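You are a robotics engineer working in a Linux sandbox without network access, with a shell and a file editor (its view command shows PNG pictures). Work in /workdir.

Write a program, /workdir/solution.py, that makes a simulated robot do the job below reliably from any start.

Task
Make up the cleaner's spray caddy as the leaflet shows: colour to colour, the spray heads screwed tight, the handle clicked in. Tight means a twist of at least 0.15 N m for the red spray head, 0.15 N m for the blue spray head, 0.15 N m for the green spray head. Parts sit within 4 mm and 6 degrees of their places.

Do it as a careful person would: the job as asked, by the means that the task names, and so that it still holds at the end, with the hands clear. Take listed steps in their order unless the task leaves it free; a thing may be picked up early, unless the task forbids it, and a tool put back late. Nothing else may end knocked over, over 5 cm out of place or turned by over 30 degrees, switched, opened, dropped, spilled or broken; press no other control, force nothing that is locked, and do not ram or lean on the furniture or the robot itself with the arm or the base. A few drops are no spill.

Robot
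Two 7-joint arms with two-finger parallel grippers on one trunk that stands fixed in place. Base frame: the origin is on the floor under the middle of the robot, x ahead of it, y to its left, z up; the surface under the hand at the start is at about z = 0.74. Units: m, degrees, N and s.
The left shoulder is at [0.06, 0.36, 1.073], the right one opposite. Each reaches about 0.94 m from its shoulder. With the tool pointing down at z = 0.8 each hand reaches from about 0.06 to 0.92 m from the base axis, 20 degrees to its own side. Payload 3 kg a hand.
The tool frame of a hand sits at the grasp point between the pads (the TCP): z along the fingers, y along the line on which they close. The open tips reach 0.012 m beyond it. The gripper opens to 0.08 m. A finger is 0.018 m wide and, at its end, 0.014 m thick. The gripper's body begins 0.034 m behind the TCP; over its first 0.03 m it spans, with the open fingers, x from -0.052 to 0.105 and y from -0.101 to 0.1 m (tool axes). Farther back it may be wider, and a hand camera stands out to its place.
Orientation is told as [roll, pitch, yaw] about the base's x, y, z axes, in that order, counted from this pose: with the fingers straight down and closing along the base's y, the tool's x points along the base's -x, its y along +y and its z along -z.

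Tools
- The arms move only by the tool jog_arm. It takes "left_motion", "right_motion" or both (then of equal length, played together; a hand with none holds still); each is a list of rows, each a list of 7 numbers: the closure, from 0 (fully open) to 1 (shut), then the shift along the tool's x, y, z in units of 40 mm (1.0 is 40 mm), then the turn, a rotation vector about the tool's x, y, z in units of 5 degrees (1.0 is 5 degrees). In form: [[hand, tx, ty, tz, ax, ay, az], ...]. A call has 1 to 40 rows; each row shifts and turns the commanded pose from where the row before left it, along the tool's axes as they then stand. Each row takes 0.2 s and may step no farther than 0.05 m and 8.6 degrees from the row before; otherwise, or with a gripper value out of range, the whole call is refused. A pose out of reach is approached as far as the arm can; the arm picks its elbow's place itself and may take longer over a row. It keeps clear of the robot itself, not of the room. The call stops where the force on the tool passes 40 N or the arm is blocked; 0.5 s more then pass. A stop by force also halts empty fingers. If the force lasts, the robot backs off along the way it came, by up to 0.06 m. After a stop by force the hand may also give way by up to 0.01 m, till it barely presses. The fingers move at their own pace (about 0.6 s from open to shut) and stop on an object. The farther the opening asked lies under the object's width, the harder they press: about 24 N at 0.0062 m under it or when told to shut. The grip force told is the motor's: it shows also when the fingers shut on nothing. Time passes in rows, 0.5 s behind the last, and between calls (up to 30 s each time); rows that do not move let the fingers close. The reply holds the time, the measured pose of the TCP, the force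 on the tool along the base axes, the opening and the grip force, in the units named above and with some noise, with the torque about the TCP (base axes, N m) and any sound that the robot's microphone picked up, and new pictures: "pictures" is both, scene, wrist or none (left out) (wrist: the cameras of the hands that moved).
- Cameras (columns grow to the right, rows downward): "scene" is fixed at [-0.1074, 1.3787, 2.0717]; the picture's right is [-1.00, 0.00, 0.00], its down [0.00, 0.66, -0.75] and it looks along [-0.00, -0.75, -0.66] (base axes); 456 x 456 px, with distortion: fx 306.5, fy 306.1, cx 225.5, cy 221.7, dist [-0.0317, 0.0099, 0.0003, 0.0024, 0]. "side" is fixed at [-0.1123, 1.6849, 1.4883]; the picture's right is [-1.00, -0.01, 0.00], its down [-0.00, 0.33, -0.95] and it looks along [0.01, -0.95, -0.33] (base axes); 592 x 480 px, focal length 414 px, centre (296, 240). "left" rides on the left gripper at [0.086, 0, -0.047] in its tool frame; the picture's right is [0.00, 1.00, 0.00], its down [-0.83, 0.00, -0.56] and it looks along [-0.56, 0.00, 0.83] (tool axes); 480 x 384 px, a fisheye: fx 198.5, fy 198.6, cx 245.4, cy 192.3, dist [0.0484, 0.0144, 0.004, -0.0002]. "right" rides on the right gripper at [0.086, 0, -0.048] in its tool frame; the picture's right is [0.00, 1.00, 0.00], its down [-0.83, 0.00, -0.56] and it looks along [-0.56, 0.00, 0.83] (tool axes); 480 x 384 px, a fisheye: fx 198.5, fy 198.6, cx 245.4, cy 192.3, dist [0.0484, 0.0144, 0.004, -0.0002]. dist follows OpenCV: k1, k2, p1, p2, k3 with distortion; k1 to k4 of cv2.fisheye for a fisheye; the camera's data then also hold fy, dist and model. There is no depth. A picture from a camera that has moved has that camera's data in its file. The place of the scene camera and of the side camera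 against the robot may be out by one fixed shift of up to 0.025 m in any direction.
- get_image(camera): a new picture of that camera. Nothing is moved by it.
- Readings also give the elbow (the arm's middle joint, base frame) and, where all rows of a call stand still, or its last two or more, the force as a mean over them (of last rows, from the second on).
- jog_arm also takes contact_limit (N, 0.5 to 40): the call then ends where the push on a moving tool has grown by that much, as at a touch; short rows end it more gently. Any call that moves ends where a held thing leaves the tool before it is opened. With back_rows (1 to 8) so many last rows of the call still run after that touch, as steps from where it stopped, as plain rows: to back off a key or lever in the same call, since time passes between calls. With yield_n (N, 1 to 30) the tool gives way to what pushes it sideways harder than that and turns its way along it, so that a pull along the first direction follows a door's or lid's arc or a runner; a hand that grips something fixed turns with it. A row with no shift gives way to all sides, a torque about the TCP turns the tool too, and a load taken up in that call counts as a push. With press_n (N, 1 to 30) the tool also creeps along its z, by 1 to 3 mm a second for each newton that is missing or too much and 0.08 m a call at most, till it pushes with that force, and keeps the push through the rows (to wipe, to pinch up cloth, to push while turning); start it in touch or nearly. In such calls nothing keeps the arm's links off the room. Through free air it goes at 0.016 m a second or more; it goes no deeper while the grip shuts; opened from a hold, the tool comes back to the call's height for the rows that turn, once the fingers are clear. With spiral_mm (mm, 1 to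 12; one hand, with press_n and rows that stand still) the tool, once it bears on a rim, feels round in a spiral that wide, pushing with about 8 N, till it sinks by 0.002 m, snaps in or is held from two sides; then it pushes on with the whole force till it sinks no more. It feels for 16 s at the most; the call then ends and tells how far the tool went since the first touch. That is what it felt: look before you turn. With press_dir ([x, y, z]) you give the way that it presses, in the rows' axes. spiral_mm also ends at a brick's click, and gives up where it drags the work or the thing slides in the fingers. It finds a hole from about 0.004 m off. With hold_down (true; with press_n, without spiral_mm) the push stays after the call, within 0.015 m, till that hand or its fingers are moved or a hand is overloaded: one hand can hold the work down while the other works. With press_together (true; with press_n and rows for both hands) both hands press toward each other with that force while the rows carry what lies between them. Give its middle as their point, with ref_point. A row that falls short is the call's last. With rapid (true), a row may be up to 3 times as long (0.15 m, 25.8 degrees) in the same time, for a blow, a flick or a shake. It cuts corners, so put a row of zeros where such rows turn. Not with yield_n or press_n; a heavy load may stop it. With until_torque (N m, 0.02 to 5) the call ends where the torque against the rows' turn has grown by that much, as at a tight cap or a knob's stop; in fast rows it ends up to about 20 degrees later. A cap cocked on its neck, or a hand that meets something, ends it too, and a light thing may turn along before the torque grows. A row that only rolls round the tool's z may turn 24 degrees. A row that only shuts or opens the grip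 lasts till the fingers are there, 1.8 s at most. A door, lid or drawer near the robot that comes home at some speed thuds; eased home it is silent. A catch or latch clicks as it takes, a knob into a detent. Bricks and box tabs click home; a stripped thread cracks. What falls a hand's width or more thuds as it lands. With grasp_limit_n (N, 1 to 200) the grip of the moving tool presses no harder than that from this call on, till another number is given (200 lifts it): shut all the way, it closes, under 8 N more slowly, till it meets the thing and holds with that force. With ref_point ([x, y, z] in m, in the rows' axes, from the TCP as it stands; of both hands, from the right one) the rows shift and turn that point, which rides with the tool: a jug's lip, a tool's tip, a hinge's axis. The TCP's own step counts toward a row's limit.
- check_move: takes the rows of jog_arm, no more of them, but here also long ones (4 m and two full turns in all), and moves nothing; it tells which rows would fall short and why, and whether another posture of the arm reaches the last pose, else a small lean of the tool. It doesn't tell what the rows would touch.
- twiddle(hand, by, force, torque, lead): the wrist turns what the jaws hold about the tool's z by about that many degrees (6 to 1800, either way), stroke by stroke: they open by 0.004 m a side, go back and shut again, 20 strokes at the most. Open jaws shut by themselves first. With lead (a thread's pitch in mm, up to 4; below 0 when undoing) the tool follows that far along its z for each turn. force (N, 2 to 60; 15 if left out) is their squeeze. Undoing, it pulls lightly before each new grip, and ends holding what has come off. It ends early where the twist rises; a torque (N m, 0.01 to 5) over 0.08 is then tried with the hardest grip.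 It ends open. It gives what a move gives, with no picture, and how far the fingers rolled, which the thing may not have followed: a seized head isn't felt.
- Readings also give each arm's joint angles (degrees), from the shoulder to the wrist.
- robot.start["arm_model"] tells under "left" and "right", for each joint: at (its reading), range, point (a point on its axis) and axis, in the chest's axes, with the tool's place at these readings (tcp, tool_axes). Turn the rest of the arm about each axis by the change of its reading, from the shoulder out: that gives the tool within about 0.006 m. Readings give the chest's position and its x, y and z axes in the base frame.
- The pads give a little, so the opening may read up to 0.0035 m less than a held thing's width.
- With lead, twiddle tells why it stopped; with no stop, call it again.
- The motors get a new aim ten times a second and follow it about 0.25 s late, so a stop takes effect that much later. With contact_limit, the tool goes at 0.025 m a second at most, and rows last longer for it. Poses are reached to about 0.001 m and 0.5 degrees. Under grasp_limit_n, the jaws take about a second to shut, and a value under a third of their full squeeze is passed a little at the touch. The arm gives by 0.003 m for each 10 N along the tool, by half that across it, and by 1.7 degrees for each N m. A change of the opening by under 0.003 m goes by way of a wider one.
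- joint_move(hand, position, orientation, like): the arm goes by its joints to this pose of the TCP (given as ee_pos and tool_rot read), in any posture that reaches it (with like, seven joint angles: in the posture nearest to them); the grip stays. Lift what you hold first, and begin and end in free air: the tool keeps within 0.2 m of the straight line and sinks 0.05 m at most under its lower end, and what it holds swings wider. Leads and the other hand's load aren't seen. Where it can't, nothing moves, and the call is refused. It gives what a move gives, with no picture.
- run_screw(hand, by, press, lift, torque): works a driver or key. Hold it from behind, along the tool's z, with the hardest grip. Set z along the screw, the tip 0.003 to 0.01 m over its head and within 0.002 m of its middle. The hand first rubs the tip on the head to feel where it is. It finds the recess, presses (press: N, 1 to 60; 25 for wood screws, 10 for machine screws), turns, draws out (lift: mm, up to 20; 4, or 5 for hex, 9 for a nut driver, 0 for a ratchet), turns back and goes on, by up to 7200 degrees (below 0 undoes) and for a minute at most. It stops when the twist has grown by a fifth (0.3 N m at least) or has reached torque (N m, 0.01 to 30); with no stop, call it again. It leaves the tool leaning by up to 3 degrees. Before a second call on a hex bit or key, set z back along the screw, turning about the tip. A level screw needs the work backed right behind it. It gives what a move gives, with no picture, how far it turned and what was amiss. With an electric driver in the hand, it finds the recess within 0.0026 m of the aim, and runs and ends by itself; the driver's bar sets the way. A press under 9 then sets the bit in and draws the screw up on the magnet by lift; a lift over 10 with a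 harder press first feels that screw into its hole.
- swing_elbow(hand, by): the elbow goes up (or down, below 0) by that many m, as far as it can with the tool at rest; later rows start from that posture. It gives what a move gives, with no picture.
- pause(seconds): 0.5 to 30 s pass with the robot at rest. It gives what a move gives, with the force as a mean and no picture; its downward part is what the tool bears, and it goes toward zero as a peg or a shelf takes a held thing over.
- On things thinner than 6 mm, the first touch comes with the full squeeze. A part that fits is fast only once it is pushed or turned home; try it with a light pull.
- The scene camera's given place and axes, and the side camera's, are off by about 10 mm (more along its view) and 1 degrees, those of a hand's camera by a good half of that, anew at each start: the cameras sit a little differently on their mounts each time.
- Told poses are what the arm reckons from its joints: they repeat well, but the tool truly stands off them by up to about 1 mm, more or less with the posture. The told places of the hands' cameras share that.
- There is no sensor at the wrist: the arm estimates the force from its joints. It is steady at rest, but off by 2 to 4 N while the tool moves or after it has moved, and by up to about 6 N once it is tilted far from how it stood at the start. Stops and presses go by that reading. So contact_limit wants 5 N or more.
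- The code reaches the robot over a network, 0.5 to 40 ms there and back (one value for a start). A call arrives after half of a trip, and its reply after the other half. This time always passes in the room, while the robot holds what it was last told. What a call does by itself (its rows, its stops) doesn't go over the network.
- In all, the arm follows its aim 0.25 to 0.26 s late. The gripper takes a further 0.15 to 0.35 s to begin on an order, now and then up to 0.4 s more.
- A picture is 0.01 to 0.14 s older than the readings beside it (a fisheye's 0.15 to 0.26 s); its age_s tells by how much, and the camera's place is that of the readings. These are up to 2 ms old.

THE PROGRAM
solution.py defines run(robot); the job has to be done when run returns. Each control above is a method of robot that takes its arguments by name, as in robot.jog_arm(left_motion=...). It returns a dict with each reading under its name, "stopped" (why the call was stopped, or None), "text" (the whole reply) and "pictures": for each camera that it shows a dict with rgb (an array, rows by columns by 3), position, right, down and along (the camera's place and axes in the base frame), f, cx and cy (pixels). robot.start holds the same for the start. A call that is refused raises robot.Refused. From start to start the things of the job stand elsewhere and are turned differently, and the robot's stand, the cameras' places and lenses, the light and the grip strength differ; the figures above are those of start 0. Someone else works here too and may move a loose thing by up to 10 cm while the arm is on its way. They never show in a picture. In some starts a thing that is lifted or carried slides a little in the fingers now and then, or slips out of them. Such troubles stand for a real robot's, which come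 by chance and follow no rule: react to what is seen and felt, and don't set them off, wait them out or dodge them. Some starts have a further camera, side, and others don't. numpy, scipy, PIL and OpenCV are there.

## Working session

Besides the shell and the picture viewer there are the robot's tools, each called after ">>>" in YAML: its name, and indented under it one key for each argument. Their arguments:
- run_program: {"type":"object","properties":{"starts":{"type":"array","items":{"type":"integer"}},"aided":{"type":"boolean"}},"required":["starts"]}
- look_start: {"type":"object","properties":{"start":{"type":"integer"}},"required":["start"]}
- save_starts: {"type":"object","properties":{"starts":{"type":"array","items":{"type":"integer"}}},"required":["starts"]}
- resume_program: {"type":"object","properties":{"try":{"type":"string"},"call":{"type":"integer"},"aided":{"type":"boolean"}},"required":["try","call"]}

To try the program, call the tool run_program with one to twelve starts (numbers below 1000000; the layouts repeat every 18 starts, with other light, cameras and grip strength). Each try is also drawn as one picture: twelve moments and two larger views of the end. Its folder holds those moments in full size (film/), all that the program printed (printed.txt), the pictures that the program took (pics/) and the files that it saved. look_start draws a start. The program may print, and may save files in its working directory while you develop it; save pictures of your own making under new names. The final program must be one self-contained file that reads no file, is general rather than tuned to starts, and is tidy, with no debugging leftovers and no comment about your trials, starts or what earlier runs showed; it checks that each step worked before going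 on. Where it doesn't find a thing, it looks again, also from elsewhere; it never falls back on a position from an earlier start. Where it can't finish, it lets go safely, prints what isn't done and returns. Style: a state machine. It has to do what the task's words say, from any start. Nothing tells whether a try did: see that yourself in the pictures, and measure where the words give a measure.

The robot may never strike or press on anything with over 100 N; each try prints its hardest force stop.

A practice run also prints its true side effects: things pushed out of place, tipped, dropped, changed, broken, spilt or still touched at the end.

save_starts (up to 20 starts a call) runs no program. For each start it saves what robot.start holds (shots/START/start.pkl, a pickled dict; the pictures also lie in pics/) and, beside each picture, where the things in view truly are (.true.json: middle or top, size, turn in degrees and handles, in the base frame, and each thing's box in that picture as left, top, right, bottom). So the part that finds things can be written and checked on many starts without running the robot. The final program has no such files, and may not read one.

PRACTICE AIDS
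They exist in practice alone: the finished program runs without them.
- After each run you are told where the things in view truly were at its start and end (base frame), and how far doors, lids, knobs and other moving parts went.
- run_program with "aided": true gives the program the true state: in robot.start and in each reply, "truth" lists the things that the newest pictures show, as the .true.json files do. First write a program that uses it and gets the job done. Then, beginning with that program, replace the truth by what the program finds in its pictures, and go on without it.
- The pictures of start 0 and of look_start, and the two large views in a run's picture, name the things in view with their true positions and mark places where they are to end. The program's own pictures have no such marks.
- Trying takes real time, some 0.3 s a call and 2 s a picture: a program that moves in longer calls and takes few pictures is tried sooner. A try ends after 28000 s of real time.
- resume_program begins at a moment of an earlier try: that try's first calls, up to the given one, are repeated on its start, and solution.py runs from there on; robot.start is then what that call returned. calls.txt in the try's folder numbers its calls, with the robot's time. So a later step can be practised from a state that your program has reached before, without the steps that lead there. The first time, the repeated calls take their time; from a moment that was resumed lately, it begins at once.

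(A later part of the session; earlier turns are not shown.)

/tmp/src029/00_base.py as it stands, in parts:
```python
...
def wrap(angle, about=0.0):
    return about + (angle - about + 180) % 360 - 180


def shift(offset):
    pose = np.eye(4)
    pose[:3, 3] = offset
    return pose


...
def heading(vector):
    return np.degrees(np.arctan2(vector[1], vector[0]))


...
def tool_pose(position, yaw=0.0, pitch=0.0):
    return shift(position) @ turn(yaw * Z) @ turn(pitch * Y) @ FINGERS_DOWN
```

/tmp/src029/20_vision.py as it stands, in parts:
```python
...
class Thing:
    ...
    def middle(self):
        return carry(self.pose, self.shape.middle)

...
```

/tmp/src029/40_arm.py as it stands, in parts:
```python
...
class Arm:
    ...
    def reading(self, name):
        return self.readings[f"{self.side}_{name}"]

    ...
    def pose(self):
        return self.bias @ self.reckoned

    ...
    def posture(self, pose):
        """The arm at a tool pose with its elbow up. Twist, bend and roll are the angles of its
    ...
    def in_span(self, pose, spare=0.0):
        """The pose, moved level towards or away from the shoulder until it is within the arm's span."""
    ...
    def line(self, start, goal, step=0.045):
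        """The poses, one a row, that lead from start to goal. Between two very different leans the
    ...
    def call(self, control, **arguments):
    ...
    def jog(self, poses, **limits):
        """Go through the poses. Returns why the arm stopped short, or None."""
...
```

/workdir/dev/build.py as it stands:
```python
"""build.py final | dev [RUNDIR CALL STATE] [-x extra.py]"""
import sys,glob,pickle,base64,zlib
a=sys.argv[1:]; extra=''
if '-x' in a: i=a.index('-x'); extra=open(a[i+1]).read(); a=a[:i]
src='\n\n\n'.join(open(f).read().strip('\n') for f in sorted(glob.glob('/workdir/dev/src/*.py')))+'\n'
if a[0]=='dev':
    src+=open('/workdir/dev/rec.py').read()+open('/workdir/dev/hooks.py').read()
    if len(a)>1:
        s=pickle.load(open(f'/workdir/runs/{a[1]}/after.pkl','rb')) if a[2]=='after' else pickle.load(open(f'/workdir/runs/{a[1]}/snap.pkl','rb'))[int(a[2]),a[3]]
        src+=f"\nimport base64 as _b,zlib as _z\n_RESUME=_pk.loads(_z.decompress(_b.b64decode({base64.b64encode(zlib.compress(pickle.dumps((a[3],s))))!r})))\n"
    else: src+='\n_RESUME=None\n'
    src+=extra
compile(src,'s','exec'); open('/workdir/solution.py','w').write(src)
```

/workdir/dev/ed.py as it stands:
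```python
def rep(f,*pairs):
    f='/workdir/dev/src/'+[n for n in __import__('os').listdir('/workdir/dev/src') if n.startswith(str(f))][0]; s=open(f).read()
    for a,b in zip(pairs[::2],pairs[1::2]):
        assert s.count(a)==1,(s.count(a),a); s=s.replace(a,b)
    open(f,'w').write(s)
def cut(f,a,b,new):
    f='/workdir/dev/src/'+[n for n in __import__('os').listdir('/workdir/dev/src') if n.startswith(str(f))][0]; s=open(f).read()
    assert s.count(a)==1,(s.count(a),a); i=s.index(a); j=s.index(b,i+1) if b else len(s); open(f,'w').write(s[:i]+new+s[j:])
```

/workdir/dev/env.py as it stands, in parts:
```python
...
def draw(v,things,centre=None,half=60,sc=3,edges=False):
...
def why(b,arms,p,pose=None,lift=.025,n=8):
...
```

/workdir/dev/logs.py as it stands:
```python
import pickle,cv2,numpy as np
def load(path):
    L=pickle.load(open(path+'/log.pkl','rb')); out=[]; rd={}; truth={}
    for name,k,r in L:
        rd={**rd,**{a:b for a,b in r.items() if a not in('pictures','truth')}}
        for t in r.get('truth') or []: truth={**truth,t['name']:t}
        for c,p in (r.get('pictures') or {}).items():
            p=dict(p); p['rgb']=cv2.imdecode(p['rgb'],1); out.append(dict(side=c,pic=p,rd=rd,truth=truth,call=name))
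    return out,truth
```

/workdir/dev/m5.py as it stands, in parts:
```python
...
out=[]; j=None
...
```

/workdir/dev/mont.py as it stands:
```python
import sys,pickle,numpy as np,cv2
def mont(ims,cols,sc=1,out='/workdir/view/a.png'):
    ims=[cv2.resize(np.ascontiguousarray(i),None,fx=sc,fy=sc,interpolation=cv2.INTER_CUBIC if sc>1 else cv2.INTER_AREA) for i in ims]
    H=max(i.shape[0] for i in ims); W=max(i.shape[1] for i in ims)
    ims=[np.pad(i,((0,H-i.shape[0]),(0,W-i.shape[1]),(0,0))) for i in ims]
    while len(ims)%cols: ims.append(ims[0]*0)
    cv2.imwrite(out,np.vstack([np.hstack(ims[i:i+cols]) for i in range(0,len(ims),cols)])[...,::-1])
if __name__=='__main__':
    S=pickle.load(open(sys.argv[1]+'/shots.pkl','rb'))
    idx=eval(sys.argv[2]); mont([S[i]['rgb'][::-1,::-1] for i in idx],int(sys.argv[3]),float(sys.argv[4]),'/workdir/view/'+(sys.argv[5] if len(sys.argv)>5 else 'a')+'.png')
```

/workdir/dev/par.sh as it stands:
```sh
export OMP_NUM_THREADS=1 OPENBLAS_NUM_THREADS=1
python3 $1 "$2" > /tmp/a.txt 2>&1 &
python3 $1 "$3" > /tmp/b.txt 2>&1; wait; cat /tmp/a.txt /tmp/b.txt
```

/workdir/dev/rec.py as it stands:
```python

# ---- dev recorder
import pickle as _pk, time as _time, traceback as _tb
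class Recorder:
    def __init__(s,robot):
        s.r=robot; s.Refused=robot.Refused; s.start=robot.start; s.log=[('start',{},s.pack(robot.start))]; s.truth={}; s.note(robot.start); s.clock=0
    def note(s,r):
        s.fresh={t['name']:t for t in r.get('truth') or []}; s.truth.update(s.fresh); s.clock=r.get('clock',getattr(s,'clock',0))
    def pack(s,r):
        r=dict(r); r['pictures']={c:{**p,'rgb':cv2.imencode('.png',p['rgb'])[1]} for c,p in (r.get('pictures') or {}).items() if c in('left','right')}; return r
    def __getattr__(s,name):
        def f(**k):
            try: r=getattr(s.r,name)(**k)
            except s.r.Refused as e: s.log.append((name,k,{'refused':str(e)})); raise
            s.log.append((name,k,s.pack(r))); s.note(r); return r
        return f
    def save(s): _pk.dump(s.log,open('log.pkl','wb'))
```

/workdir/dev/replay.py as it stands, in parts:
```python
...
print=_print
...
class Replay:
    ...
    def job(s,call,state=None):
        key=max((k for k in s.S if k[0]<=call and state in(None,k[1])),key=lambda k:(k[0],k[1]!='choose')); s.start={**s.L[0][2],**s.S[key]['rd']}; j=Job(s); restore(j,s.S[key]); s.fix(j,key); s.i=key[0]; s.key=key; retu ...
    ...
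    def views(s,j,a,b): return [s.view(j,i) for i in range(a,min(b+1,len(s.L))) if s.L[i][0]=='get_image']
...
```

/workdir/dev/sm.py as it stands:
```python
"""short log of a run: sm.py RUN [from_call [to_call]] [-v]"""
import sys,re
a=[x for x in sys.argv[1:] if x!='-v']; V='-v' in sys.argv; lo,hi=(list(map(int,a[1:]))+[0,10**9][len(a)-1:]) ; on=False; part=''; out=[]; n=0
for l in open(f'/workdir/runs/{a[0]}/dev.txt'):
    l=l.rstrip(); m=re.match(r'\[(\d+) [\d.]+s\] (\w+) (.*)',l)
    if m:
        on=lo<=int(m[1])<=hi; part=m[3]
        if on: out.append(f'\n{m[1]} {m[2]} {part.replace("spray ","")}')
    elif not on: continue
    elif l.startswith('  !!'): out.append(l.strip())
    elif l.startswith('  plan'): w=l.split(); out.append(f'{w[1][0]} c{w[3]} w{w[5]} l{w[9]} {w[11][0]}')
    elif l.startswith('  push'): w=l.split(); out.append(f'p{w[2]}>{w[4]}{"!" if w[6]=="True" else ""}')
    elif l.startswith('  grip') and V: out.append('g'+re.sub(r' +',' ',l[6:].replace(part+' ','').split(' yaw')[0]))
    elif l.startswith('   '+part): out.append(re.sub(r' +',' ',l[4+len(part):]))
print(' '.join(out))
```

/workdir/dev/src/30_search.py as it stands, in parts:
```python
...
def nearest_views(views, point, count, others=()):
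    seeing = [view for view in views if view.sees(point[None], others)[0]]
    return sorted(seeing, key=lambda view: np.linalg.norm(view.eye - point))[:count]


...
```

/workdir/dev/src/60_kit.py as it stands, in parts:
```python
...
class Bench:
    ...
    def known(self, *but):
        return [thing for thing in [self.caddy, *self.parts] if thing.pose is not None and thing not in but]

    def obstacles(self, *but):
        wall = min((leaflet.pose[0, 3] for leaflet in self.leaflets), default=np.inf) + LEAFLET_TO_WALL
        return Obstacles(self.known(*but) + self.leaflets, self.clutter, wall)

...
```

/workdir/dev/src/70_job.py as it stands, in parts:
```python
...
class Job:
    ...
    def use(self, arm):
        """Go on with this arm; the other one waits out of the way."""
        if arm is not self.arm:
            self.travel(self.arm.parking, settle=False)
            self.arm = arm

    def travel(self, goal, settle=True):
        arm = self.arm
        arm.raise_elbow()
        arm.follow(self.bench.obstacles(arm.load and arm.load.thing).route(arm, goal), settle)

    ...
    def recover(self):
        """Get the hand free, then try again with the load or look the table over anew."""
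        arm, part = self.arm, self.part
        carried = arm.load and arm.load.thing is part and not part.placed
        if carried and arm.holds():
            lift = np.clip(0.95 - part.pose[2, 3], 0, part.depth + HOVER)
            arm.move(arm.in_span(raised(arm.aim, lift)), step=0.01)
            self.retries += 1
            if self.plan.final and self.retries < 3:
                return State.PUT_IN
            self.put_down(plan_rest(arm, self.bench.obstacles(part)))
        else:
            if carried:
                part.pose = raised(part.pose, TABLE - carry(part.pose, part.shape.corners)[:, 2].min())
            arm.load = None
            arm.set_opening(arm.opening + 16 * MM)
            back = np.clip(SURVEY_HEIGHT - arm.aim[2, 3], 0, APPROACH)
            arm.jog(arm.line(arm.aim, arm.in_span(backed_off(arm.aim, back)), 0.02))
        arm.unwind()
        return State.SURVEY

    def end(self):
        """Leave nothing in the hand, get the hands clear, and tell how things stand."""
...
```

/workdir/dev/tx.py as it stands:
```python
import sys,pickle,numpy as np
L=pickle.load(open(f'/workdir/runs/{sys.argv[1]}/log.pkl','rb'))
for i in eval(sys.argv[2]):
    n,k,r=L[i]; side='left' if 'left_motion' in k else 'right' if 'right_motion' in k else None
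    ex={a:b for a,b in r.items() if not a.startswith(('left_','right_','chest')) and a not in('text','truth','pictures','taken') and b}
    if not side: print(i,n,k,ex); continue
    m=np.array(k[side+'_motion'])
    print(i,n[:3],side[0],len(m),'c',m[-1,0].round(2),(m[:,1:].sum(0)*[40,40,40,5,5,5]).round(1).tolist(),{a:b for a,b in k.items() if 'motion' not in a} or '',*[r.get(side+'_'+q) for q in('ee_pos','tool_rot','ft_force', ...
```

```bash
cd /workdir/dev; python3 sm.py 029_start77 | tail -22 | cut -c1-170; ls ../runs/029_start77 ../runs/029_start77/film; sed -n 60,90p env.py
```

```text
314 SCREW blue head p45.0>45.1 err [ 0.2 -0.7 1. ] tilt 0.3/0 yaw -57.1/-57.0 foot 0.869 
322 SCREW blue head p45.0>44.9 err [0.2 1.6 1.6] tilt 0.5/0 yaw 121.1/121.0 foot 0.867 
331 SCREW blue head p45.0>44.3 err [0.4 1.2 1.3] tilt 0.2/0 yaw -57.8/-58.0 foot 0.866 
339 SCREW blue head p45.0>45.3 err [-0.7 -0.7 1.3] tilt 0.1/0 yaw -160.0/-160.0 foot 0.865 
348 SCREW blue head p45.0>45.3 err [-0.3 0.7 0.7] tilt 0.5/0 yaw 167.1/168.0 foot 0.865 
357 PICK green head !! [364] the green spray head is no longer where it was l c4.4 w24 l30 T err [-84.7 20.6 14.1] tilt 0.0/97 yaw -14.4/170.0 foot 0.735 
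364 RECOVER green head err [-84.7 20.6 14.1] tilt 0.0/97 yaw -14.4/170.0 foot 0.735 
366 SURVEY green head err [-0.5 0.2 0.3] tilt 97.0/97 yaw -10.5/170.0 foot 0.735 
420 PICK green head !! [420] no grasp brings the green spray head to its place l c4.4 w24 l30 T err [-0.5 0.2 0.3] tilt 97.0/97 yaw -10.5/170.0 foot 0.735 
420 RECOVER green head err [-0.5 0.2 0.3] tilt 97.0/97 yaw -10.5/170.0 foot 0.735 
421 SURVEY green head err [-0.7 0.5 0.3] tilt 97.0/97 yaw -10.5/170.0 foot 0.735 
474 PICK green head l c4.4 w24 l30 T err [-0.7 0.5 0.3] tilt 97.0/97 yaw -10.5/170.0 foot 0.735 
474 DRAG green head !! [474] no hand gets at the green spray head err [-0.7 0.5 0.3] tilt 97.0/97 yaw -10.5/170.0 foot 0.735 
474 RECOVER green head err [-0.7 0.5 0.3] tilt 97.0/97 yaw -10.5/170.0 foot 0.735 
475 SURVEY green head err [-0.5 0.5 0.4] tilt 97.0/97 yaw -10.5/170.0 foot 0.735 
529 PICK green head l c4.4 w24 l30 T err [-0.5 0.5 0.4] tilt 97.0/97 yaw -10.5/170.0 foot 0.735 
529 DRAG green head !! [529] no hand gets at the green spray head err [-0.5 0.5 0.4] tilt 97.0/97 yaw -10.5/170.0 foot 0.735 
529 RECOVER green head err [-0.5 0.5 0.4] tilt 97.0/97 yaw -10.5/170.0 foot 0.735 
530 SURVEY green head err [-0.7 0.3 0.3] tilt 97.0/97 yaw -10.5/170.0 foot 0.735 
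583 PICK green head l c4.4 w24 l30 T err [-0.7 0.3 0.3] tilt 97.0/97 yaw -10.5/170.0 foot 0.735 
583 DRAG green head !! [583] no hand gets at the green spray head err [-0.7 0.3 0.3] tilt 97.0/97 yaw -10.5/170.0 foot 0.735 
583 RECOVER green head err [-0.7 0.3 0.3] tilt 97.0/97 yaw -10.5/170.0 foot 0.735
../runs/029_start77:
calls.txt
dev.txt
film
film.png
log.pkl
pics
printed.txt
snap.pkl
solution.py

../runs/029_start77/film:
00_0s.png
01_39s.png
02_67s.png
03_168s.png
04_216s.png
05_304s.png
06_388s.png
07_553s.png
08_689s.png
09_979s.png
10_1168s.png
11_1329s.png
        tool=tw@g.taking; lean=angle_between(tool[:3,2],-Z)
        if lean>62 or abs(tool[2,1])>.5: continue
        H=hand_solids(round(g.opening/MM)); ends=[tool,backed_off(tool),raised(tool,lift)]
        gaps=[(o.gap([h],e),k,j,ie) for k,o in obs.items() for j,h in enumerate(H) for ie,e in enumerate(ends)]+[(min(carry(tool,h.corners)[:,2].min() for h in H)-TABLE,'table',0,0),(b.obstacles().wall-max(carry(e,h.corners)[:,0].max() for h in H for e in ends),'wall',0,0)]
        m=min(gaps)
        out.append((min(m[0],.71-min(max(a.posture(e).stretch for e in ends) for a in arms)),f'g{i} w{g.width/MM:.0f} lean {lean:.0f} gap {m[0]/MM:.1f} {m[1:]} '+' '.join(f"{a.side[0]}: st {max(a.posture(e).stretch for e in ends):.3f} roll {a.posture(tool).roll:.0f} ac {[round(float(O.arm_clearance(a,e,g.opening))/MM) for e in ends+[backed_off(tool,.0275)]]}" for a in arms[:1])))
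    for _,t in sorted(out,reverse=True)[:n]: print('   ',t)
def draw_met(v,t,others,half=120,sc=3,centre=None):
    c=t.middle if centre is None else centre; im=np.ascontiguousarray(draw(v,[],c,half,sc)[::-1,::-1]); o=(v.project(c)-half).round()
    im=(255*(im/255)**.7).astype(np.uint8)
    P,bold,off,mer,sl,w=v.measure(t,others,3); lee=np.maximum(1.2,.8*MM*np.linalg.norm(sl,axis=1))
    for q,b,f,m,l in zip(((v.project(P)-o)*sc+(sc-1)/2).round().astype(int),bold,off,mer,lee):
        cv2.circle(im,tuple(q),1 if not b else 2,(255,0,0) if m<.15 else (0,255,0) if abs(f)<l else (255,255,0),-1)
    return np.ascontiguousarray(im[::-1,::-1])
```

```bash
cd /workdir/dev; cat src/40_arm.py
```

```text
# -------------------------------------------------------------------------------------- arms

FULL_OPENING = 0.08
UPPER_ARM, FOREARM, WRIST_OFFSET, HAND_LENGTH = 0.3266, 0.3928, 0.088, 0.207
SHORTEST_STRETCH, LONGEST_STRETCH = 0.25, 0.712  # from shoulder to wrist
WIDEST_TWIST, WIDEST_ROLL = 130, 152
SETTLE_ROWS = 4
OUT_OF_REACH = "a pose was out of reach"

Posture = namedtuple("Posture", "stretch twist bend roll elbow wrist")
Load = namedtuple("Load", "thing grasp grip origin")  # grip: the thing's pose in the tool's frame


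class Arm:
    """One arm with its gripper and camera. `aim` is the pose that the motors were last told."""

    def __init__(self, robot, side, readings):
        self.robot, self.side, self.readings = robot, side, readings
        self.outward = 1 if side == "left" else -1
        self.shoulder = np.add(readings["chest position"], readings["arm_model"][side]["point"][0])
        self.parking = tool_pose([0.36, 0.52 * self.outward, 1.1])
        picture = readings["pictures"][side]
        camera = shift(picture["position"])
        camera[:3, :3] = np.c_[picture["right"], picture["down"], picture["along"]]
        self.mount = self.told_mount = inverse(self.reckoned) @ camera
        self.bias = np.eye(4)  # the shift from where the arm reckons its tool to where it is
        self.aim = self.pose
        self.closure = float(np.clip(1 - self.opening / FULL_OPENING, 0, 1))
        self.settled = True
        self.load = None
        self.heard = ""
        self.refused = []  # poses that turned out to be beyond the arm

    def reading(self, name):
        return self.readings[f"{self.side}_{name}"]

    @property
    def reckoned(self):
        roll, pitch, yaw = self.reading("tool_rot")
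        return tool_pose(self.reading("ee_pos"), yaw, pitch) @ turn(-roll * X)

    @property
    def pose(self):
        return self.bias @ self.reckoned

    @property
    def lag(self):
        return (self.aim - self.pose)[:3, 3]

    def adjust(self, mount, bias):
        self.aim = bias @ inverse(self.bias) @ self.aim
        self.mount, self.bias = mount, bias

    @property
    def opening(self):
        return self.reading("gripper_width")

    @property
    def roll(self):
        return (self.reading("joint angles")[6] + 45) * self.outward

    def posture(self, pose):
        """The arm at a tool pose with its elbow up. Twist, bend and roll are the angles of its
        last three joints; roll counts from the middle of its range."""
        axis = pose[:3, 2]
        flange = pose[:3, 3] - HAND_LENGTH * axis
        offset = across(unit((flange - self.shoulder) * (1, 1, 0)), axis)
        for _ in range(3):
            wrist = flange - WRIST_OFFSET * offset
            stretch = np.linalg.norm(wrist - self.shoulder)
            along = (wrist - self.shoulder) / stretch
            out = (UPPER_ARM ** 2 - FOREARM ** 2 + stretch ** 2) / (2 * stretch)
            up = np.sqrt(max(UPPER_ARM ** 2 - out ** 2, 0))
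            elbow = self.shoulder + out * along + up * across(Z, along)
            forearm = unit(wrist - elbow)
            above = across(elbow - self.shoulder, forearm)
            spindle = unit(forearm - 0.215 * above)
            offset = across(spindle + 0.3 * offset, axis)
        twist = angle_between(np.cross(offset, axis), np.cross(above, forearm))
        bend = np.degrees(np.arctan2(spindle @ offset, spindle @ axis))
        roll = np.degrees(np.arctan2(np.cross(offset, pose[:3, 0]) @ axis, -offset @ pose[:3, 0]))
        return Posture(stretch, twist, bend, wrap(roll + 45 * self.outward), elbow, wrist)

    def reaches(self, pose):
        posture = self.posture(pose)
        return (SHORTEST_STRETCH < posture.stretch < LONGEST_STRETCH and abs(posture.roll) < WIDEST_ROLL
                and posture.twist < WIDEST_TWIST and posture.bend > -12 and not self.has_refused(pose))

    def has_refused(self, pose):
        return any(np.allclose(pose, other, atol=0.02) for other in self.refused)

    def in_span(self, pose, spare=0.0):
        """The pose, moved level towards or away from the shoulder until it is within the arm's span."""
        step = 5 * MM * unit((self.shoulder - pose[:3, 3]) * (1, 1, 0))
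        while self.posture(pose).stretch > LONGEST_STRETCH - spare:
            pose = shift(step) @ pose
        while self.posture(pose).stretch < SHORTEST_STRETCH + spare / 2:
            pose = shift(-step) @ pose
        return pose

    def coordinates(self, pose):
        """Position, lean and yaw; going straight in these keeps the last joint within range."""
        roll = self.posture(pose).roll
        distance, angle = apart(pose, self.aim)
        if distance < 0.3 and angle < 20:
            roll = wrap(roll, self.roll)
        lean = swing(-Z, pose[:3, 2])
        about = heading(pose[:3, 3] - self.shoulder) + roll - 45 * self.outward
        return np.r_[pose[:3, 3], lean, wrap(heading(-(turn(-lean) @ pose)[:3, 0]), about)]

    def line(self, start, goal, step=0.045):
        """The poses, one a row, that lead from start to goal. Between two very different leans the
        tool passes through upright, so that the wrist does not turn over."""
        a, b = self.coordinates(start), self.coordinates(goal)
        count = int(max(np.linalg.norm((b - a)[:3]) / step, np.linalg.norm((b - a)[3:]) / 8.4)) + 1
        dip = min(np.linalg.norm(lean[3:6]) for lean in (a, b, (b - a) / 1.5)) > 20
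        while True:
            path = np.linspace(a, b, count + 1)
            path[:, 3:6] *= 1 - dip * np.sin(np.linspace([0], np.pi, count + 1)) ** 2
            poses = [shift(c[:3]) @ turn(c[3:6]) @ turn(c[6] * Z) @ FINGERS_DOWN for c in path]
            if all(apart(p, q)[1] < 8.5 for p, q in zip(poses, poses[1:])):
                return poses[1:]
            count += 1

    def rows(self, poses):
        steps = [inverse(a) @ b for a, b in zip([self.aim, *poses], poses)]
        return [np.r_[self.closure, step[:3, 3] / 0.04, rotation_of(step) / 5].round(7).tolist()
                for step in steps]

    def call(self, control, **arguments):
        try:
            reply = getattr(self.robot, control)(**arguments)
        except self.robot.Refused as refusal:
            raise Trouble(f"{control} was refused: {refusal}") from refusal
        self.readings.update(reply)
        self.heard += str(reply.get("heard") or "")
        return reply

    def jog(self, poses, **limits):
        """Go through the poses. Returns why the arm stopped short, or None."""
        self.settled = False
        for first in range(0, len(poses), 40):
            some = poses[first:first + 40]
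            reply = self.call("jog_arm", **{f"{self.side}_motion": self.rows(some)}, **limits)
            if reply["stopped"] or "approached as far as" in reply["text"]:
                self.aim = self.pose
                return reply["stopped"] or OUT_OF_REACH
            self.aim = some[-1]
        return None

    def follow(self, poses, settle=False):
        """Go through the poses in free air."""
        stopped = self.jog(poses + poses[-1:] * (SETTLE_ROWS if settle else 0))
        distance, angle = apart(self.pose, poses[-1])
        if distance > 1.3 * MM or angle > 0.7:
            self.aim = self.pose
        self.check_load()
        if distance > 6 * MM or angle > 3:
            if stopped == OUT_OF_REACH:
                self.refused.append(poses[-1])
            raise Trouble(f"the {self.side} arm did not get there: {stopped or 'it was held back'}")
        self.settled = settle

    def raise_elbow(self):
        """The elbow drifts as the hand moves about; the plans count on its being up."""
        sag = self.posture(self.aim).elbow[2] - self.reading("elbow")[2]
        if sag > 0.025:
            with contextlib.suppress(Trouble):
                self.call("swing_elbow", hand=self.side, by=float(sag))

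    def unwind(self):
        """Bring an arm whose wrist has turned over back to its usual posture, high over the table."""
        if abs(wrap(self.roll - self.posture(self.pose).roll)) > 70:
            high = self.in_span(tool_pose([*self.pose[:2, 3], 1.15]), 0.05)
            self.jog(self.line(self.aim, shift((high - self.aim)[:3, 3]) @ self.aim))
            self.call("joint_move", hand=self.side, position=high[:3, 3].tolist(),
                      orientation=[0, 0, 0], like=[0, 10, 0, 100, 0, 70, 0])
            self.aim = self.pose

    def move(self, goal, step=0.02, settle=False):
        self.follow(self.line(self.aim, goal, step), settle)

    def push(self, offset, force, step=2 * MM):
        """Go straight and slowly until the tool meets this force. Returns whether it did."""
        start = self.aim
        stopped = self.jog(self.line(start, shift(offset) @ start, step), contact_limit=force)
        if stopped and "row's line" in stopped:
            way = unit(offset)
            self.aim = shift(way * (way @ (self.pose - start)[:3, 3])) @ start
        self.check_load()
        return bool(stopped)

    def set_opening(self, opening):
        closure = float(np.clip(1 - opening / FULL_OPENING, 0, 1))
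        if abs(closure - self.closure) > 0.01:
            self.closure = closure
            self.jog([self.aim] * 3)

    def holds(self):
        return self.load is not None and self.opening > 0.5 * self.load.grasp.width

    def check_load(self):
        if self.load:
            self.load.thing.pose = self.pose @ self.load.grip
            if not self.holds():
                raise Trouble(f"the {self.load.thing.name} has slipped out of the fingers")

    def release(self):
        opening, self.load = self.load.grasp.opening, None
        self.set_opening(opening)

    def accepts(self, *goals):
        """Whether the robot's own check finds the way through these poses within reach."""
        poses = []
        for start, goal in zip([self.aim, *goals], goals):
            poses += self.line(start, goal)[::-1][::5][::-1]
        try:
            reply = self.robot.check_move(**{f"{self.side}_motion": self.rows(poses)})
        except self.robot.Refused:
            return False
        return "fall short" not in reply["text"]

    def look(self, things):
        if not self.settled:
            self.call("pause", seconds=0.5)
            self.settled = True
        return View(self.robot.get_image(camera=self.side)["pictures"][self.side], self, things)
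```

```bash
cd /workdir/dev; cat > v.py <<'E'
from replay import *
R=Replay('029_start77'); j=R.job(474,'drag'); p=j.part; b=j.bench
print(p.middle,[ (l.pose[:3,3],heading(l.pose[:3,0])) for l in b.leaflets], b.obstacles().wall, j.arms[0].shoulder)
for t in b.known(): print(t.name,t.middle.round(3))
why(b,j.arms,p,n=5)
vs=R.views(j,421,474); vs=nearest_views(vs,p.middle,4)
mont([draw(v,[p,*b.leaflets],sc=1.3) for v in vs],2)
E
python3 v.py
```

```text
[0.99 0.21 0.76] [(array([ 0.83, -0.04,  0.74]), np.float64(0.0))] 1.0400000000000003 [0.06 0.36 1.07]
caddy [ 0.51 -0.01  0.76]
red bottle [0.49 0.1  0.81]
blue bottle [ 0.47 -0.01  0.81]
green bottle [ 0.45 -0.12  0.81]
red refill [0.5  0.1  0.84]
blue refill [ 0.47 -0.01  0.84]
green refill [ 0.45 -0.12  0.84]
red spray head [0.48 0.1  0.89]
blue spray head [ 0.46 -0.01  0.89]
green spray head [0.99 0.21 0.76]
handle [ 0.59 -0.31  0.82]
squeegee [ 0.75 -0.31  0.8 ]
brush [ 0.74 -0.23  0.81]
    g346 w58 lean 45 gap -30.2 ('leaflet', 4, 2) l: st 0.753 roll 47 ac [-21, -25, -30, -2]
    g345 w58 lean 45 gap -30.2 ('leaflet', 4, 2) l: st 0.753 roll -133 ac [-4, -25, -30, -29]
    g338 w58 lean 21 gap -28.4 ('leaflet', 4, 2) l: st 0.789 roll 46 ac [-4, -27, -28, -29]
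    g337 w58 lean 21 gap -28.4 ('leaflet', 4, 2) l: st 0.789 roll -134 ac [-15, -27, -15, -5]
    g316 w33 lean 10 gap -37.1 ('wall', 0, 0) l: st 0.816 roll 130 ac [-37, -28, -37, -32]
```

View /workdir/view/a.png

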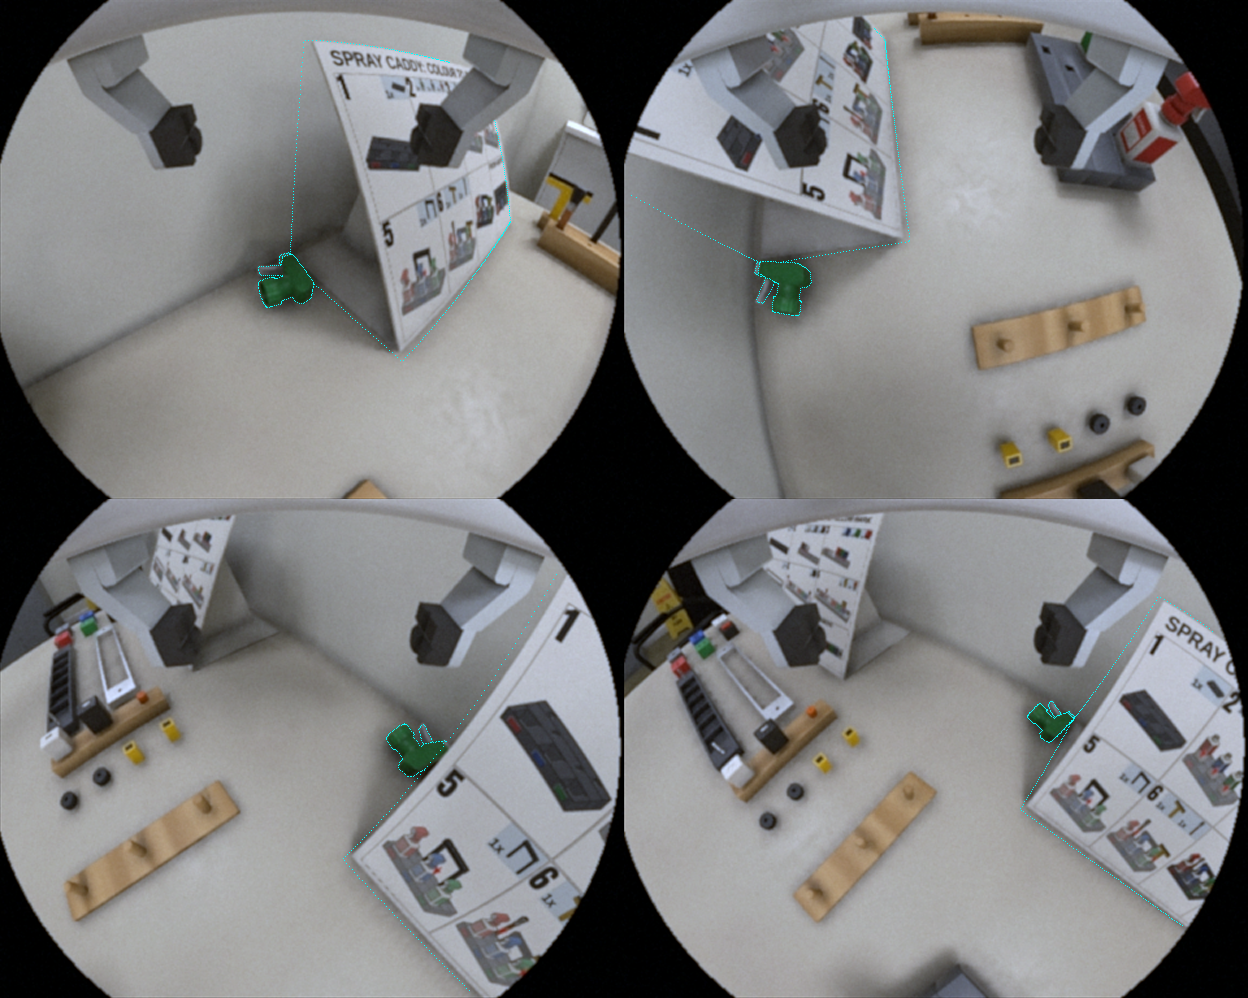

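```bash
cd /workdir/dev; python3 sm.py 029_start81 | tail -14 | cut -c1-210; python3 tx.py 029_start81 "range(668,681)" j | cut -c1-260
```

```text
654 CLICK handle p20.0>8.5! err [ 0.3 -0.7 1.3] tilt 0.0/0 yaw -175.3/5.0 foot 0.752 
659 PICK squeegee p45.0>45.1 r c5.6 w8 l1 F err [-0.2 -0.2 -0.2] tilt 0.4/0 yaw 0.2/0.0 foot 0.804 
672 SET_ASIDE squeegee !! [674] the right arm did not get there: a pose was out of reach err [-0.7 -0.1 0.6] tilt 0.4/1 yaw 0.5/0.0 foot 0.977 
674 RECOVER squeegee !! [677] the right arm did not get there: a pose was out of reach err [ 0. -0.7 -0.3] tilt 0.2/1 yaw 27.0/27.0 foot 0.95 
677 RECOVER squeegee !! [680] the squeegee has slipped out of the fingers err [-52.2 -30.5 210.3] tilt 0.8/68 yaw 40.8/42.0 foot 0.709 
680 RECOVER squeegee err [-43.2 -75.5 50.1] tilt 0.8/90 yaw 40.8/-26.0 foot 0.74 
682 SURVEY squeegee err [-0.3 -0.8 -0.4] tilt 90.0/90 yaw 153.9/-26.0 foot 0.74 
738 PICK squeegee p45.0>45.2 l c16.2 w22 l0 F err [ 0.1 -0.5 0.4] tilt 89.7/90 yaw 153.9/-26.0 foot 0.765 
750 SET_ASIDE squeegee p45.0>42.0! err [ 0. -0. -0.4] tilt 90.0/90 yaw -135.0/45.0 foot 0.74 
756 PICK squeegee p45.0>45.6 r c8.2 w22 l45 T err [-0.2 -0.7 -0.3] tilt 89.8/90 yaw 44.9/45.0 foot 0.765 
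769 PUT_IN squeegee p52.0>51.2! err [-0.3 -1.7 -0.1] tilt 0.8/0 yaw 4.8/5.0 foot 0.746 
782 PICK brush p45.0>45.2 r c1.7 w25 l0 T err [ 0.7 -0. -0.5] tilt 0.1/1 yaw -47.6/-90.0 foot 0.828 
794 PUT_IN brush p51.9>51.0! err [0.4 0.2 0. ] tilt 0.2/0 yaw -130.3/-173.0 foot 0.746 
805 INSPECT None
668 jog r 3 c 0.69 [0.0, 0.0, 0.0, 0.0, 0.0, 0.0]  [0.8006, -0.3592, 0.9027] [-0.4, 0.5, -0.3] [1.3, -0.7, 1.8] [0.17, 0.11, -0.02] 0.0245 [149.1, -56.6, -132.3, 73.4, -42.2, 68.2, 19.5] [[100.0, -230.0]]
669 jog r 1 c 0.69 [0.2, 0.1, 9.9, -0.1, -0.2, -0.1]  [0.7999, -0.3593, 0.8935] [-0.5, 0.5, -0.3] [1.3, 0.3, 1.0] [-0.06, 0.19, 0.07] 0.0245 [149.0, -57.2, -132.5, 73.8, -42.7, 67.4, 19.8] [[100.0, -230.0]]
670 jog r 10 c 0.69 [-0.2, 0.2, 45.0, 0.0, 0.0, 0.0] {'contact_limit': 10.5} [0.7996, -0.3595, 0.8484] [-0.4, 0.5, -0.3] [1.1, -1.2, -0.7] [0.11, 0.15, 0.05] 0.0245 [148.3, -62.4, -131.2, 73.6, -47.8, 65.2, 21.6] [[100.0, -230.0]]
671 jog r 3 c 1.0 [0.0, 0.0, 0.0, 0.0, 0.0, 0.0]  [0.7996, -0.3595, 0.8484] [-0.4, 0.5, 0.2] [1.1, -1.2, -0.7] [0.08, 0.14, -0.03] 0.0091 [148.2, -62.5, -131.2, 73.6, -47.9, 65.2, 21.2] [[100.0, -230.0]]
672 jog r 6 c 1.0 [0.5, -0.5, -59.0, 0.0, 0.0, 0.0]  [0.7995, -0.3597, 0.907] [-0.4, 0.5, 0.2] [0.2, 1.1, -0.7] [-0.1, 0.01, 0.03] 0.0091 [146.8, -58.3, -127.9, 73.4, -46.0, 70.1, 20.5] [[100.0, -230.0]]
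673 swing_elbow {'hand': 'right', 'by': 0.043669671389122255} {'clock': 1339.5}
674 jog r 38 c 1.0 [282.0, 467.5, 5.2, -0.5, -0.2, -0.3]  [0.5328, 0.0808, 1.0808] [0.4, 0.3, 0.5] [0.2, 0.0, -0.1] [0.11, 0.02, -0.08] 0.0091 [163.6, -54.1, -92.5, 90.8, -53.7, 87.3, 72.3] ['row 25 (row 25: joint 1 at its end (1 is at the shoulder); short by 
675 jog r 1 c 1.0 [0.0, 0.0, 0.0, 0.0, 0.0, 0.0]  [0.5329, 0.081, 1.0804] [0.3, 0.3, 0.4] [0.5, 0.2, -0.3] [0.07, 0.05, 0.1] 0.0091 [163.7, -54.0, -92.6, 90.9, -53.6, 87.2, 72.5] [[40.0, -280.0]]
676 swing_elbow {'hand': 'right', 'by': 0.09549890484477142} {'clock': 1346.7, 'right hand out of reach, approached as far as the arm can': 'row 1'}
677 jog r 27 c 1.0 [-18.2, 8.8, 178.7, 0.4, 0.3, -179.5]  [0.5325, 0.0841, 1.0539] [0.1, 0.1, 27.0] [1.1, 0.5, -0.6] [0.08, 0.02, 0.06] 0.0091 [164.0, -55.9, -93.8, 92.7, -55.8, 85.3, 47.1] ['row 4 (row 4: joint 1 at its end (1 is at the shoulder); short by 0.
678 jog r 1 c 1.0 [0.0, 0.0, 0.0, 0.0, 0.0, 0.0]  [0.5326, 0.0839, 1.0539] [0.1, 0.1, 26.9] [0.6, 0.2, -0.5] [0.05, 0.04, 0.05] 0.0091 [164.0, -55.9, -93.8, 92.7, -55.8, 85.3, 47.1] [[70.0, -250.0]]
679 swing_elbow {'hand': 'right', 'by': 0.10141156939379758} {'clock': 1349.6, 'right hand out of reach, approached as far as the arm can': 'row 1'}
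680 jog r 18 c 1.0 [-19.5, 15.2, 151.7, 0.3, 0.2, -108.0]  [0.5331, 0.0858, 1.0345] [0.2, -0.5, 40.8] [0.1, -0.3, 1.1] [0.1, -0.05, -0.01] 0.0 [163.7, -64.4, -89.1, 93.6, -64.6, 88.7, 36.6] ['row 2 (row 2: joint 1 at its end (1 is at the shoulder); short by 0.
```

```bash
cd /workdir/dev; cat > v.py <<'E'
import pickle,glob,sys,numpy as np
for d in sorted(glob.glob('/workdir/runs/02[6789]_start*'))[int(sys.argv[1])::2]:
    L=pickle.load(open(d+'/log.pkl','rb')); out=[]
    for side in('left','right'):
        J=[(i,r[side+'_joint angles']) for i,(n,k,r) in enumerate(L) if side+'_joint angles' in r]
        bad=[i for i,q in J if abs(q[0])>100]
        if bad:
            q=dict(J); out.append(f'{side} n{len(bad)} {bad[0]}..{bad[-1]} first {q[bad[0]][:3]} max {max(abs(q[i][0]) for i in bad)} minj2 {min(q[i][1] for i in bad)}')
    jm=[i for i,(n,k,r) in enumerate(L) if n=='joint_move']
    if out or jm: print(d[-11:],len(L),*out,'jm',jm)
E
sh par.sh v.py 0 1 | sort
```

```text
026_start41 596 right n59 482..595 first [-104.8, -18.4, 139.0] max 163.6 minj2 -52.8 jm []
026_start43 745 left n147 109..744 first [-144.7, 63.9, 132.2] max 163.5 minj2 -40.4 jm []
026_start50 755 right n2 715..716 first [-105.1, -14.7, 137.6] max 105.1 minj2 -14.7 jm []
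027_start57 407 right n177 100..406 first [-104.9, -31.2, 118.8] max 163.7 minj2 -53.4 jm []
028_start66 914 left n4 418..423 first [-123.3, -34.1, 162.8] max 123.3 minj2 -47.9 jm []
028_start70 699 right n184 182..473 first [-145.5, 63.5, 132.3] max 163.4 minj2 -44.6 jm []
028_start74 534 right n18 93..140 first [-104.7, -29.9, 161.5] max 145.1 minj2 -54.5 jm []
029_start79 512 left n111 109..511 first [-145.7, 62.3, 132.8] max 162.3 minj2 -6.0 jm []
029_start81 816 right n174 452..683 first [119.5, -32.9, -85.6] max 164.0 minj2 -64.4 jm []
029_start82 778 left n66 188..270 first [-115.3, -19.3, 142.9] max 163.4 minj2 -29.4 jm []
029_start85 623 right n105 458..622 first [-101.4, -46.3, 153.7] max 163.6 minj2 -53.4 jm []
```

```bash
cd /workdir/dev; cat > e.py <<'E'
from ed import *
rep(40,'''    def unwind(self):
        """Bring an arm whose wrist has turned over back to its usual posture, high over the table."""
        if abs(wrap(self.roll - self.posture(self.pose).roll)) > 70:
            high = self.in_span(tool_pose([*self.pose[:2, 3], 1.15]), 0.05)
            self.jog(self.line(self.aim, shift((high - self.aim)[:3, 3]) @ self.aim))
            self.call("joint_move", hand=self.side, position=high[:3, 3].tolist(),
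                      orientation=[0, 0, 0], like=[0, 10, 0, 100, 0, 70, 0])
            self.aim = self.pose
''','''    @property
    def wound_up(self):
        """Whether the shoulder or the wrist has turned over, which brings a joint near its end."""
        return (abs(self.reading("joint angles")[0]) > 110
                or abs(wrap(self.roll - self.posture(self.pose).roll)) > 70)

    def unwind(self):
        """Bring an arm that is wound up back to its usual posture, high over the table."""
        if self.wound_up:
            high = self.in_span(tool_pose([*self.pose[:2, 3], 1.15]), 0.05)
            self.jog(self.line(self.aim, shift((high - self.aim)[:3, 3]) @ self.aim))
            with contextlib.suppress(Trouble):
                self.call("joint_move", hand=self.side, position=high[:3, 3].tolist(),
                          orientation=[0, 0, 0], like=[0, 10, 0, 100, 0, 70, 0])
            self.aim = self.pose
''')
rep(70,'''        if arm is not self.arm:
            self.travel(self.arm.parking, settle=False)
            self.arm = arm
''','''        if arm is not self.arm or arm.wound_up:
            self.travel(self.arm.parking, settle=False)
            self.arm.unwind()
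            self.arm = arm
''','''            self.retries += 1
''','''            arm.unwind()
            self.retries += 1
''')
E
python3 e.py; python3 - <<'E'
import pickle
for run in ('029_start81','029_start79'):
    S=pickle.load(open(f'/workdir/runs/{run}/snap.pkl','rb')); print([k for k in sorted(S) if 100<k[0]<135 or 650<k[0]<680])
E
python3 tx.py 029_start79 "range(104,112)" j | cut -c1-250
python3 build.py dev 029_start81 674 recover
```

```text
[(109, 'choose'), (109, 'pick'), (122, 'put_in'), (134, 'choose'), (134, 'pick'), (654, 'choose'), (654, 'click'), (659, 'choose'), (659, 'pick'), (672, 'set_aside'), (674, 'recover'), (677, 'recover')]
[(108, 'choose'), (108, 'pick'), (121, 'put_in'), (133, 'choose'), (133, 'pick')]
104 jog l 3 c 0.15 [0.0, 0.0, 0.0, 0.0, 0.0, 0.0]  [0.4307, 0.0445, 0.8492] [-0.1, 0.2, -32.3] [-0.3, -1.5, 0.4] [0.24, -0.1, 0.16] 0.0677 [-80.5, -24.9, 124.6, 137.7, 38.6, 34.0, -19.0] [[210.0, -150.0]]
105 jog l 7 c 0.15 [0.0, 0.0, -55.0, 0.0, 0.0, 0.0]  [0.4305, 0.045, 0.9038] [-0.1, 0.2, -32.3] [-1.4, -0.6, -0.3] [0.1, -0.2, 0.03] 0.0677 [-69.2, -16.4, 111.1, 138.7, 25.5, 38.2, -10.1] [[210.0, -150.0]]
106 get_image {'camera': 'left'} {}
107 jog l 18 c 0.15 [17.1, 21.1, -19.1, -0.2, -0.1, 90.0]  [0.4474, 0.0697, 0.9232] [-0.4, -0.1, -122.0] [0.9, -1.7, -0.6] [0.17, -0.08, 0.1] 0.0677 [-78.0, -6.7, 115.3, 139.4, 9.9, 38.5, -92.3] [[120.0, -250.0]]
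108 get_image {'camera': 'left'} {}
109 jog l 16 c 0.15 [365.7, 89.7, -177.2, 0.0, 0.0, -122.3]  [0.3606, 0.5193, 1.1019] [0.2, 0.1, 0.1] [-0.6, -1.3, 0.3] [0.13, -0.28, 0.09] 0.0677 [-145.7, 62.3, 132.8, 146.8, -40.7, 86.8, 10.7] [[240.0, -120.0]]
110 che r 3 c 0.15 [-389.8, 256.9, 237.2, 0.2, -0.2, -18.0]  None None None None None None []
111 che r 4 c 0.15 [-337.1, 433.6, 202.8, -0.1, -0.2, 2.8]  None None None None None None []
```

>>> resume_program:
  try: "029_start81"
  call: 674
  aided: true

```text
start 81: the program ran to its end; ended at 1738 s after 192 calls; force stops 0; side effects: none; picture: runs/030_start81/film.png
truly, at the start (base frame, m): spray caddy middle [0.481, -0.148, 0.761], turned -175.0 degrees; red label bottle middle [0.511, 0.075, 0.806], turned 40.0 degrees; red refill middle [0.723, -0.275, 0.803], turned -90.0 degrees; blue label bottle middle [0.665, 0.121, 0.806], turned 130.0 degrees; blue refill middle [0.593, -0.275, 0.803], turned -90.0 degrees; green label bottle middle [0.695, -0.031, 0.806], turned -73.0 degrees; green refill middle [0.658, -0.275, 0.803], turned -90.0 degrees; keyboard brush middle [0.788, -0.275, 0.81], turned -90.0 degrees; small yellow squeegee middle [0.8, -0.36, 0.801], turned 0.0 degrees; red spray head middle [0.652, 0.243, 0.777], turned -54.0 degrees; blue spray head middle [0.482, 0.202, 0.769], turned 118.0 degrees; green spray head middle [0.744, 0.238, 0.777], turned 24.0 degrees; black carrying handle middle [0.645, -0.36, 0.817], turned 0.0 degrees; thumb nut middle [0.685, 0.39, 0.748], turned 90.0 degrees; leaflet middle [0.957, -0.052, 0.873], turned -95.0 degrees; yellow network insert middle [0.745, 0.39, 0.755], turned -90.0 degrees
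truly, at the end (base frame, m): spray caddy middle [0.481, -0.148, 0.761], turned -175.0 degrees; red label bottle middle [0.588, -0.099, 0.812], turned -177.0 degrees; red refill middle [0.588, -0.098, 0.837], turned -142.0 degrees; blue label bottle middle [0.478, -0.107, 0.812], turned -177.0 degrees; blue refill middle [0.479, -0.107, 0.837], turned 131.0 degrees; green label bottle middle [0.368, -0.116, 0.812], turned 93.0 degrees; green refill middle [0.368, -0.116, 0.837], turned 137.0 degrees; keyboard brush middle [0.595, -0.197, 0.811], turned -175.0 degrees; small yellow squeegee middle [0.387, -0.213, 0.802], turned -176.0 degrees; red spray head middle [0.586, -0.085, 0.894], turned -174.0 degrees; blue spray head middle [0.477, -0.094, 0.894], turned -175.0 degrees; green spray head middle [0.367, -0.103, 0.894], turned -175.0 degrees; black carrying handle middle [0.483, -0.171, 0.824], turned 5.0 degrees; white charger middle [0.64, 0.47, 0.775], turned 0.0 degrees
RECOVER: the squeegee has slipped out of the fingers
PICK: the squeegee is no longer where it was
The caddy is made up.
```

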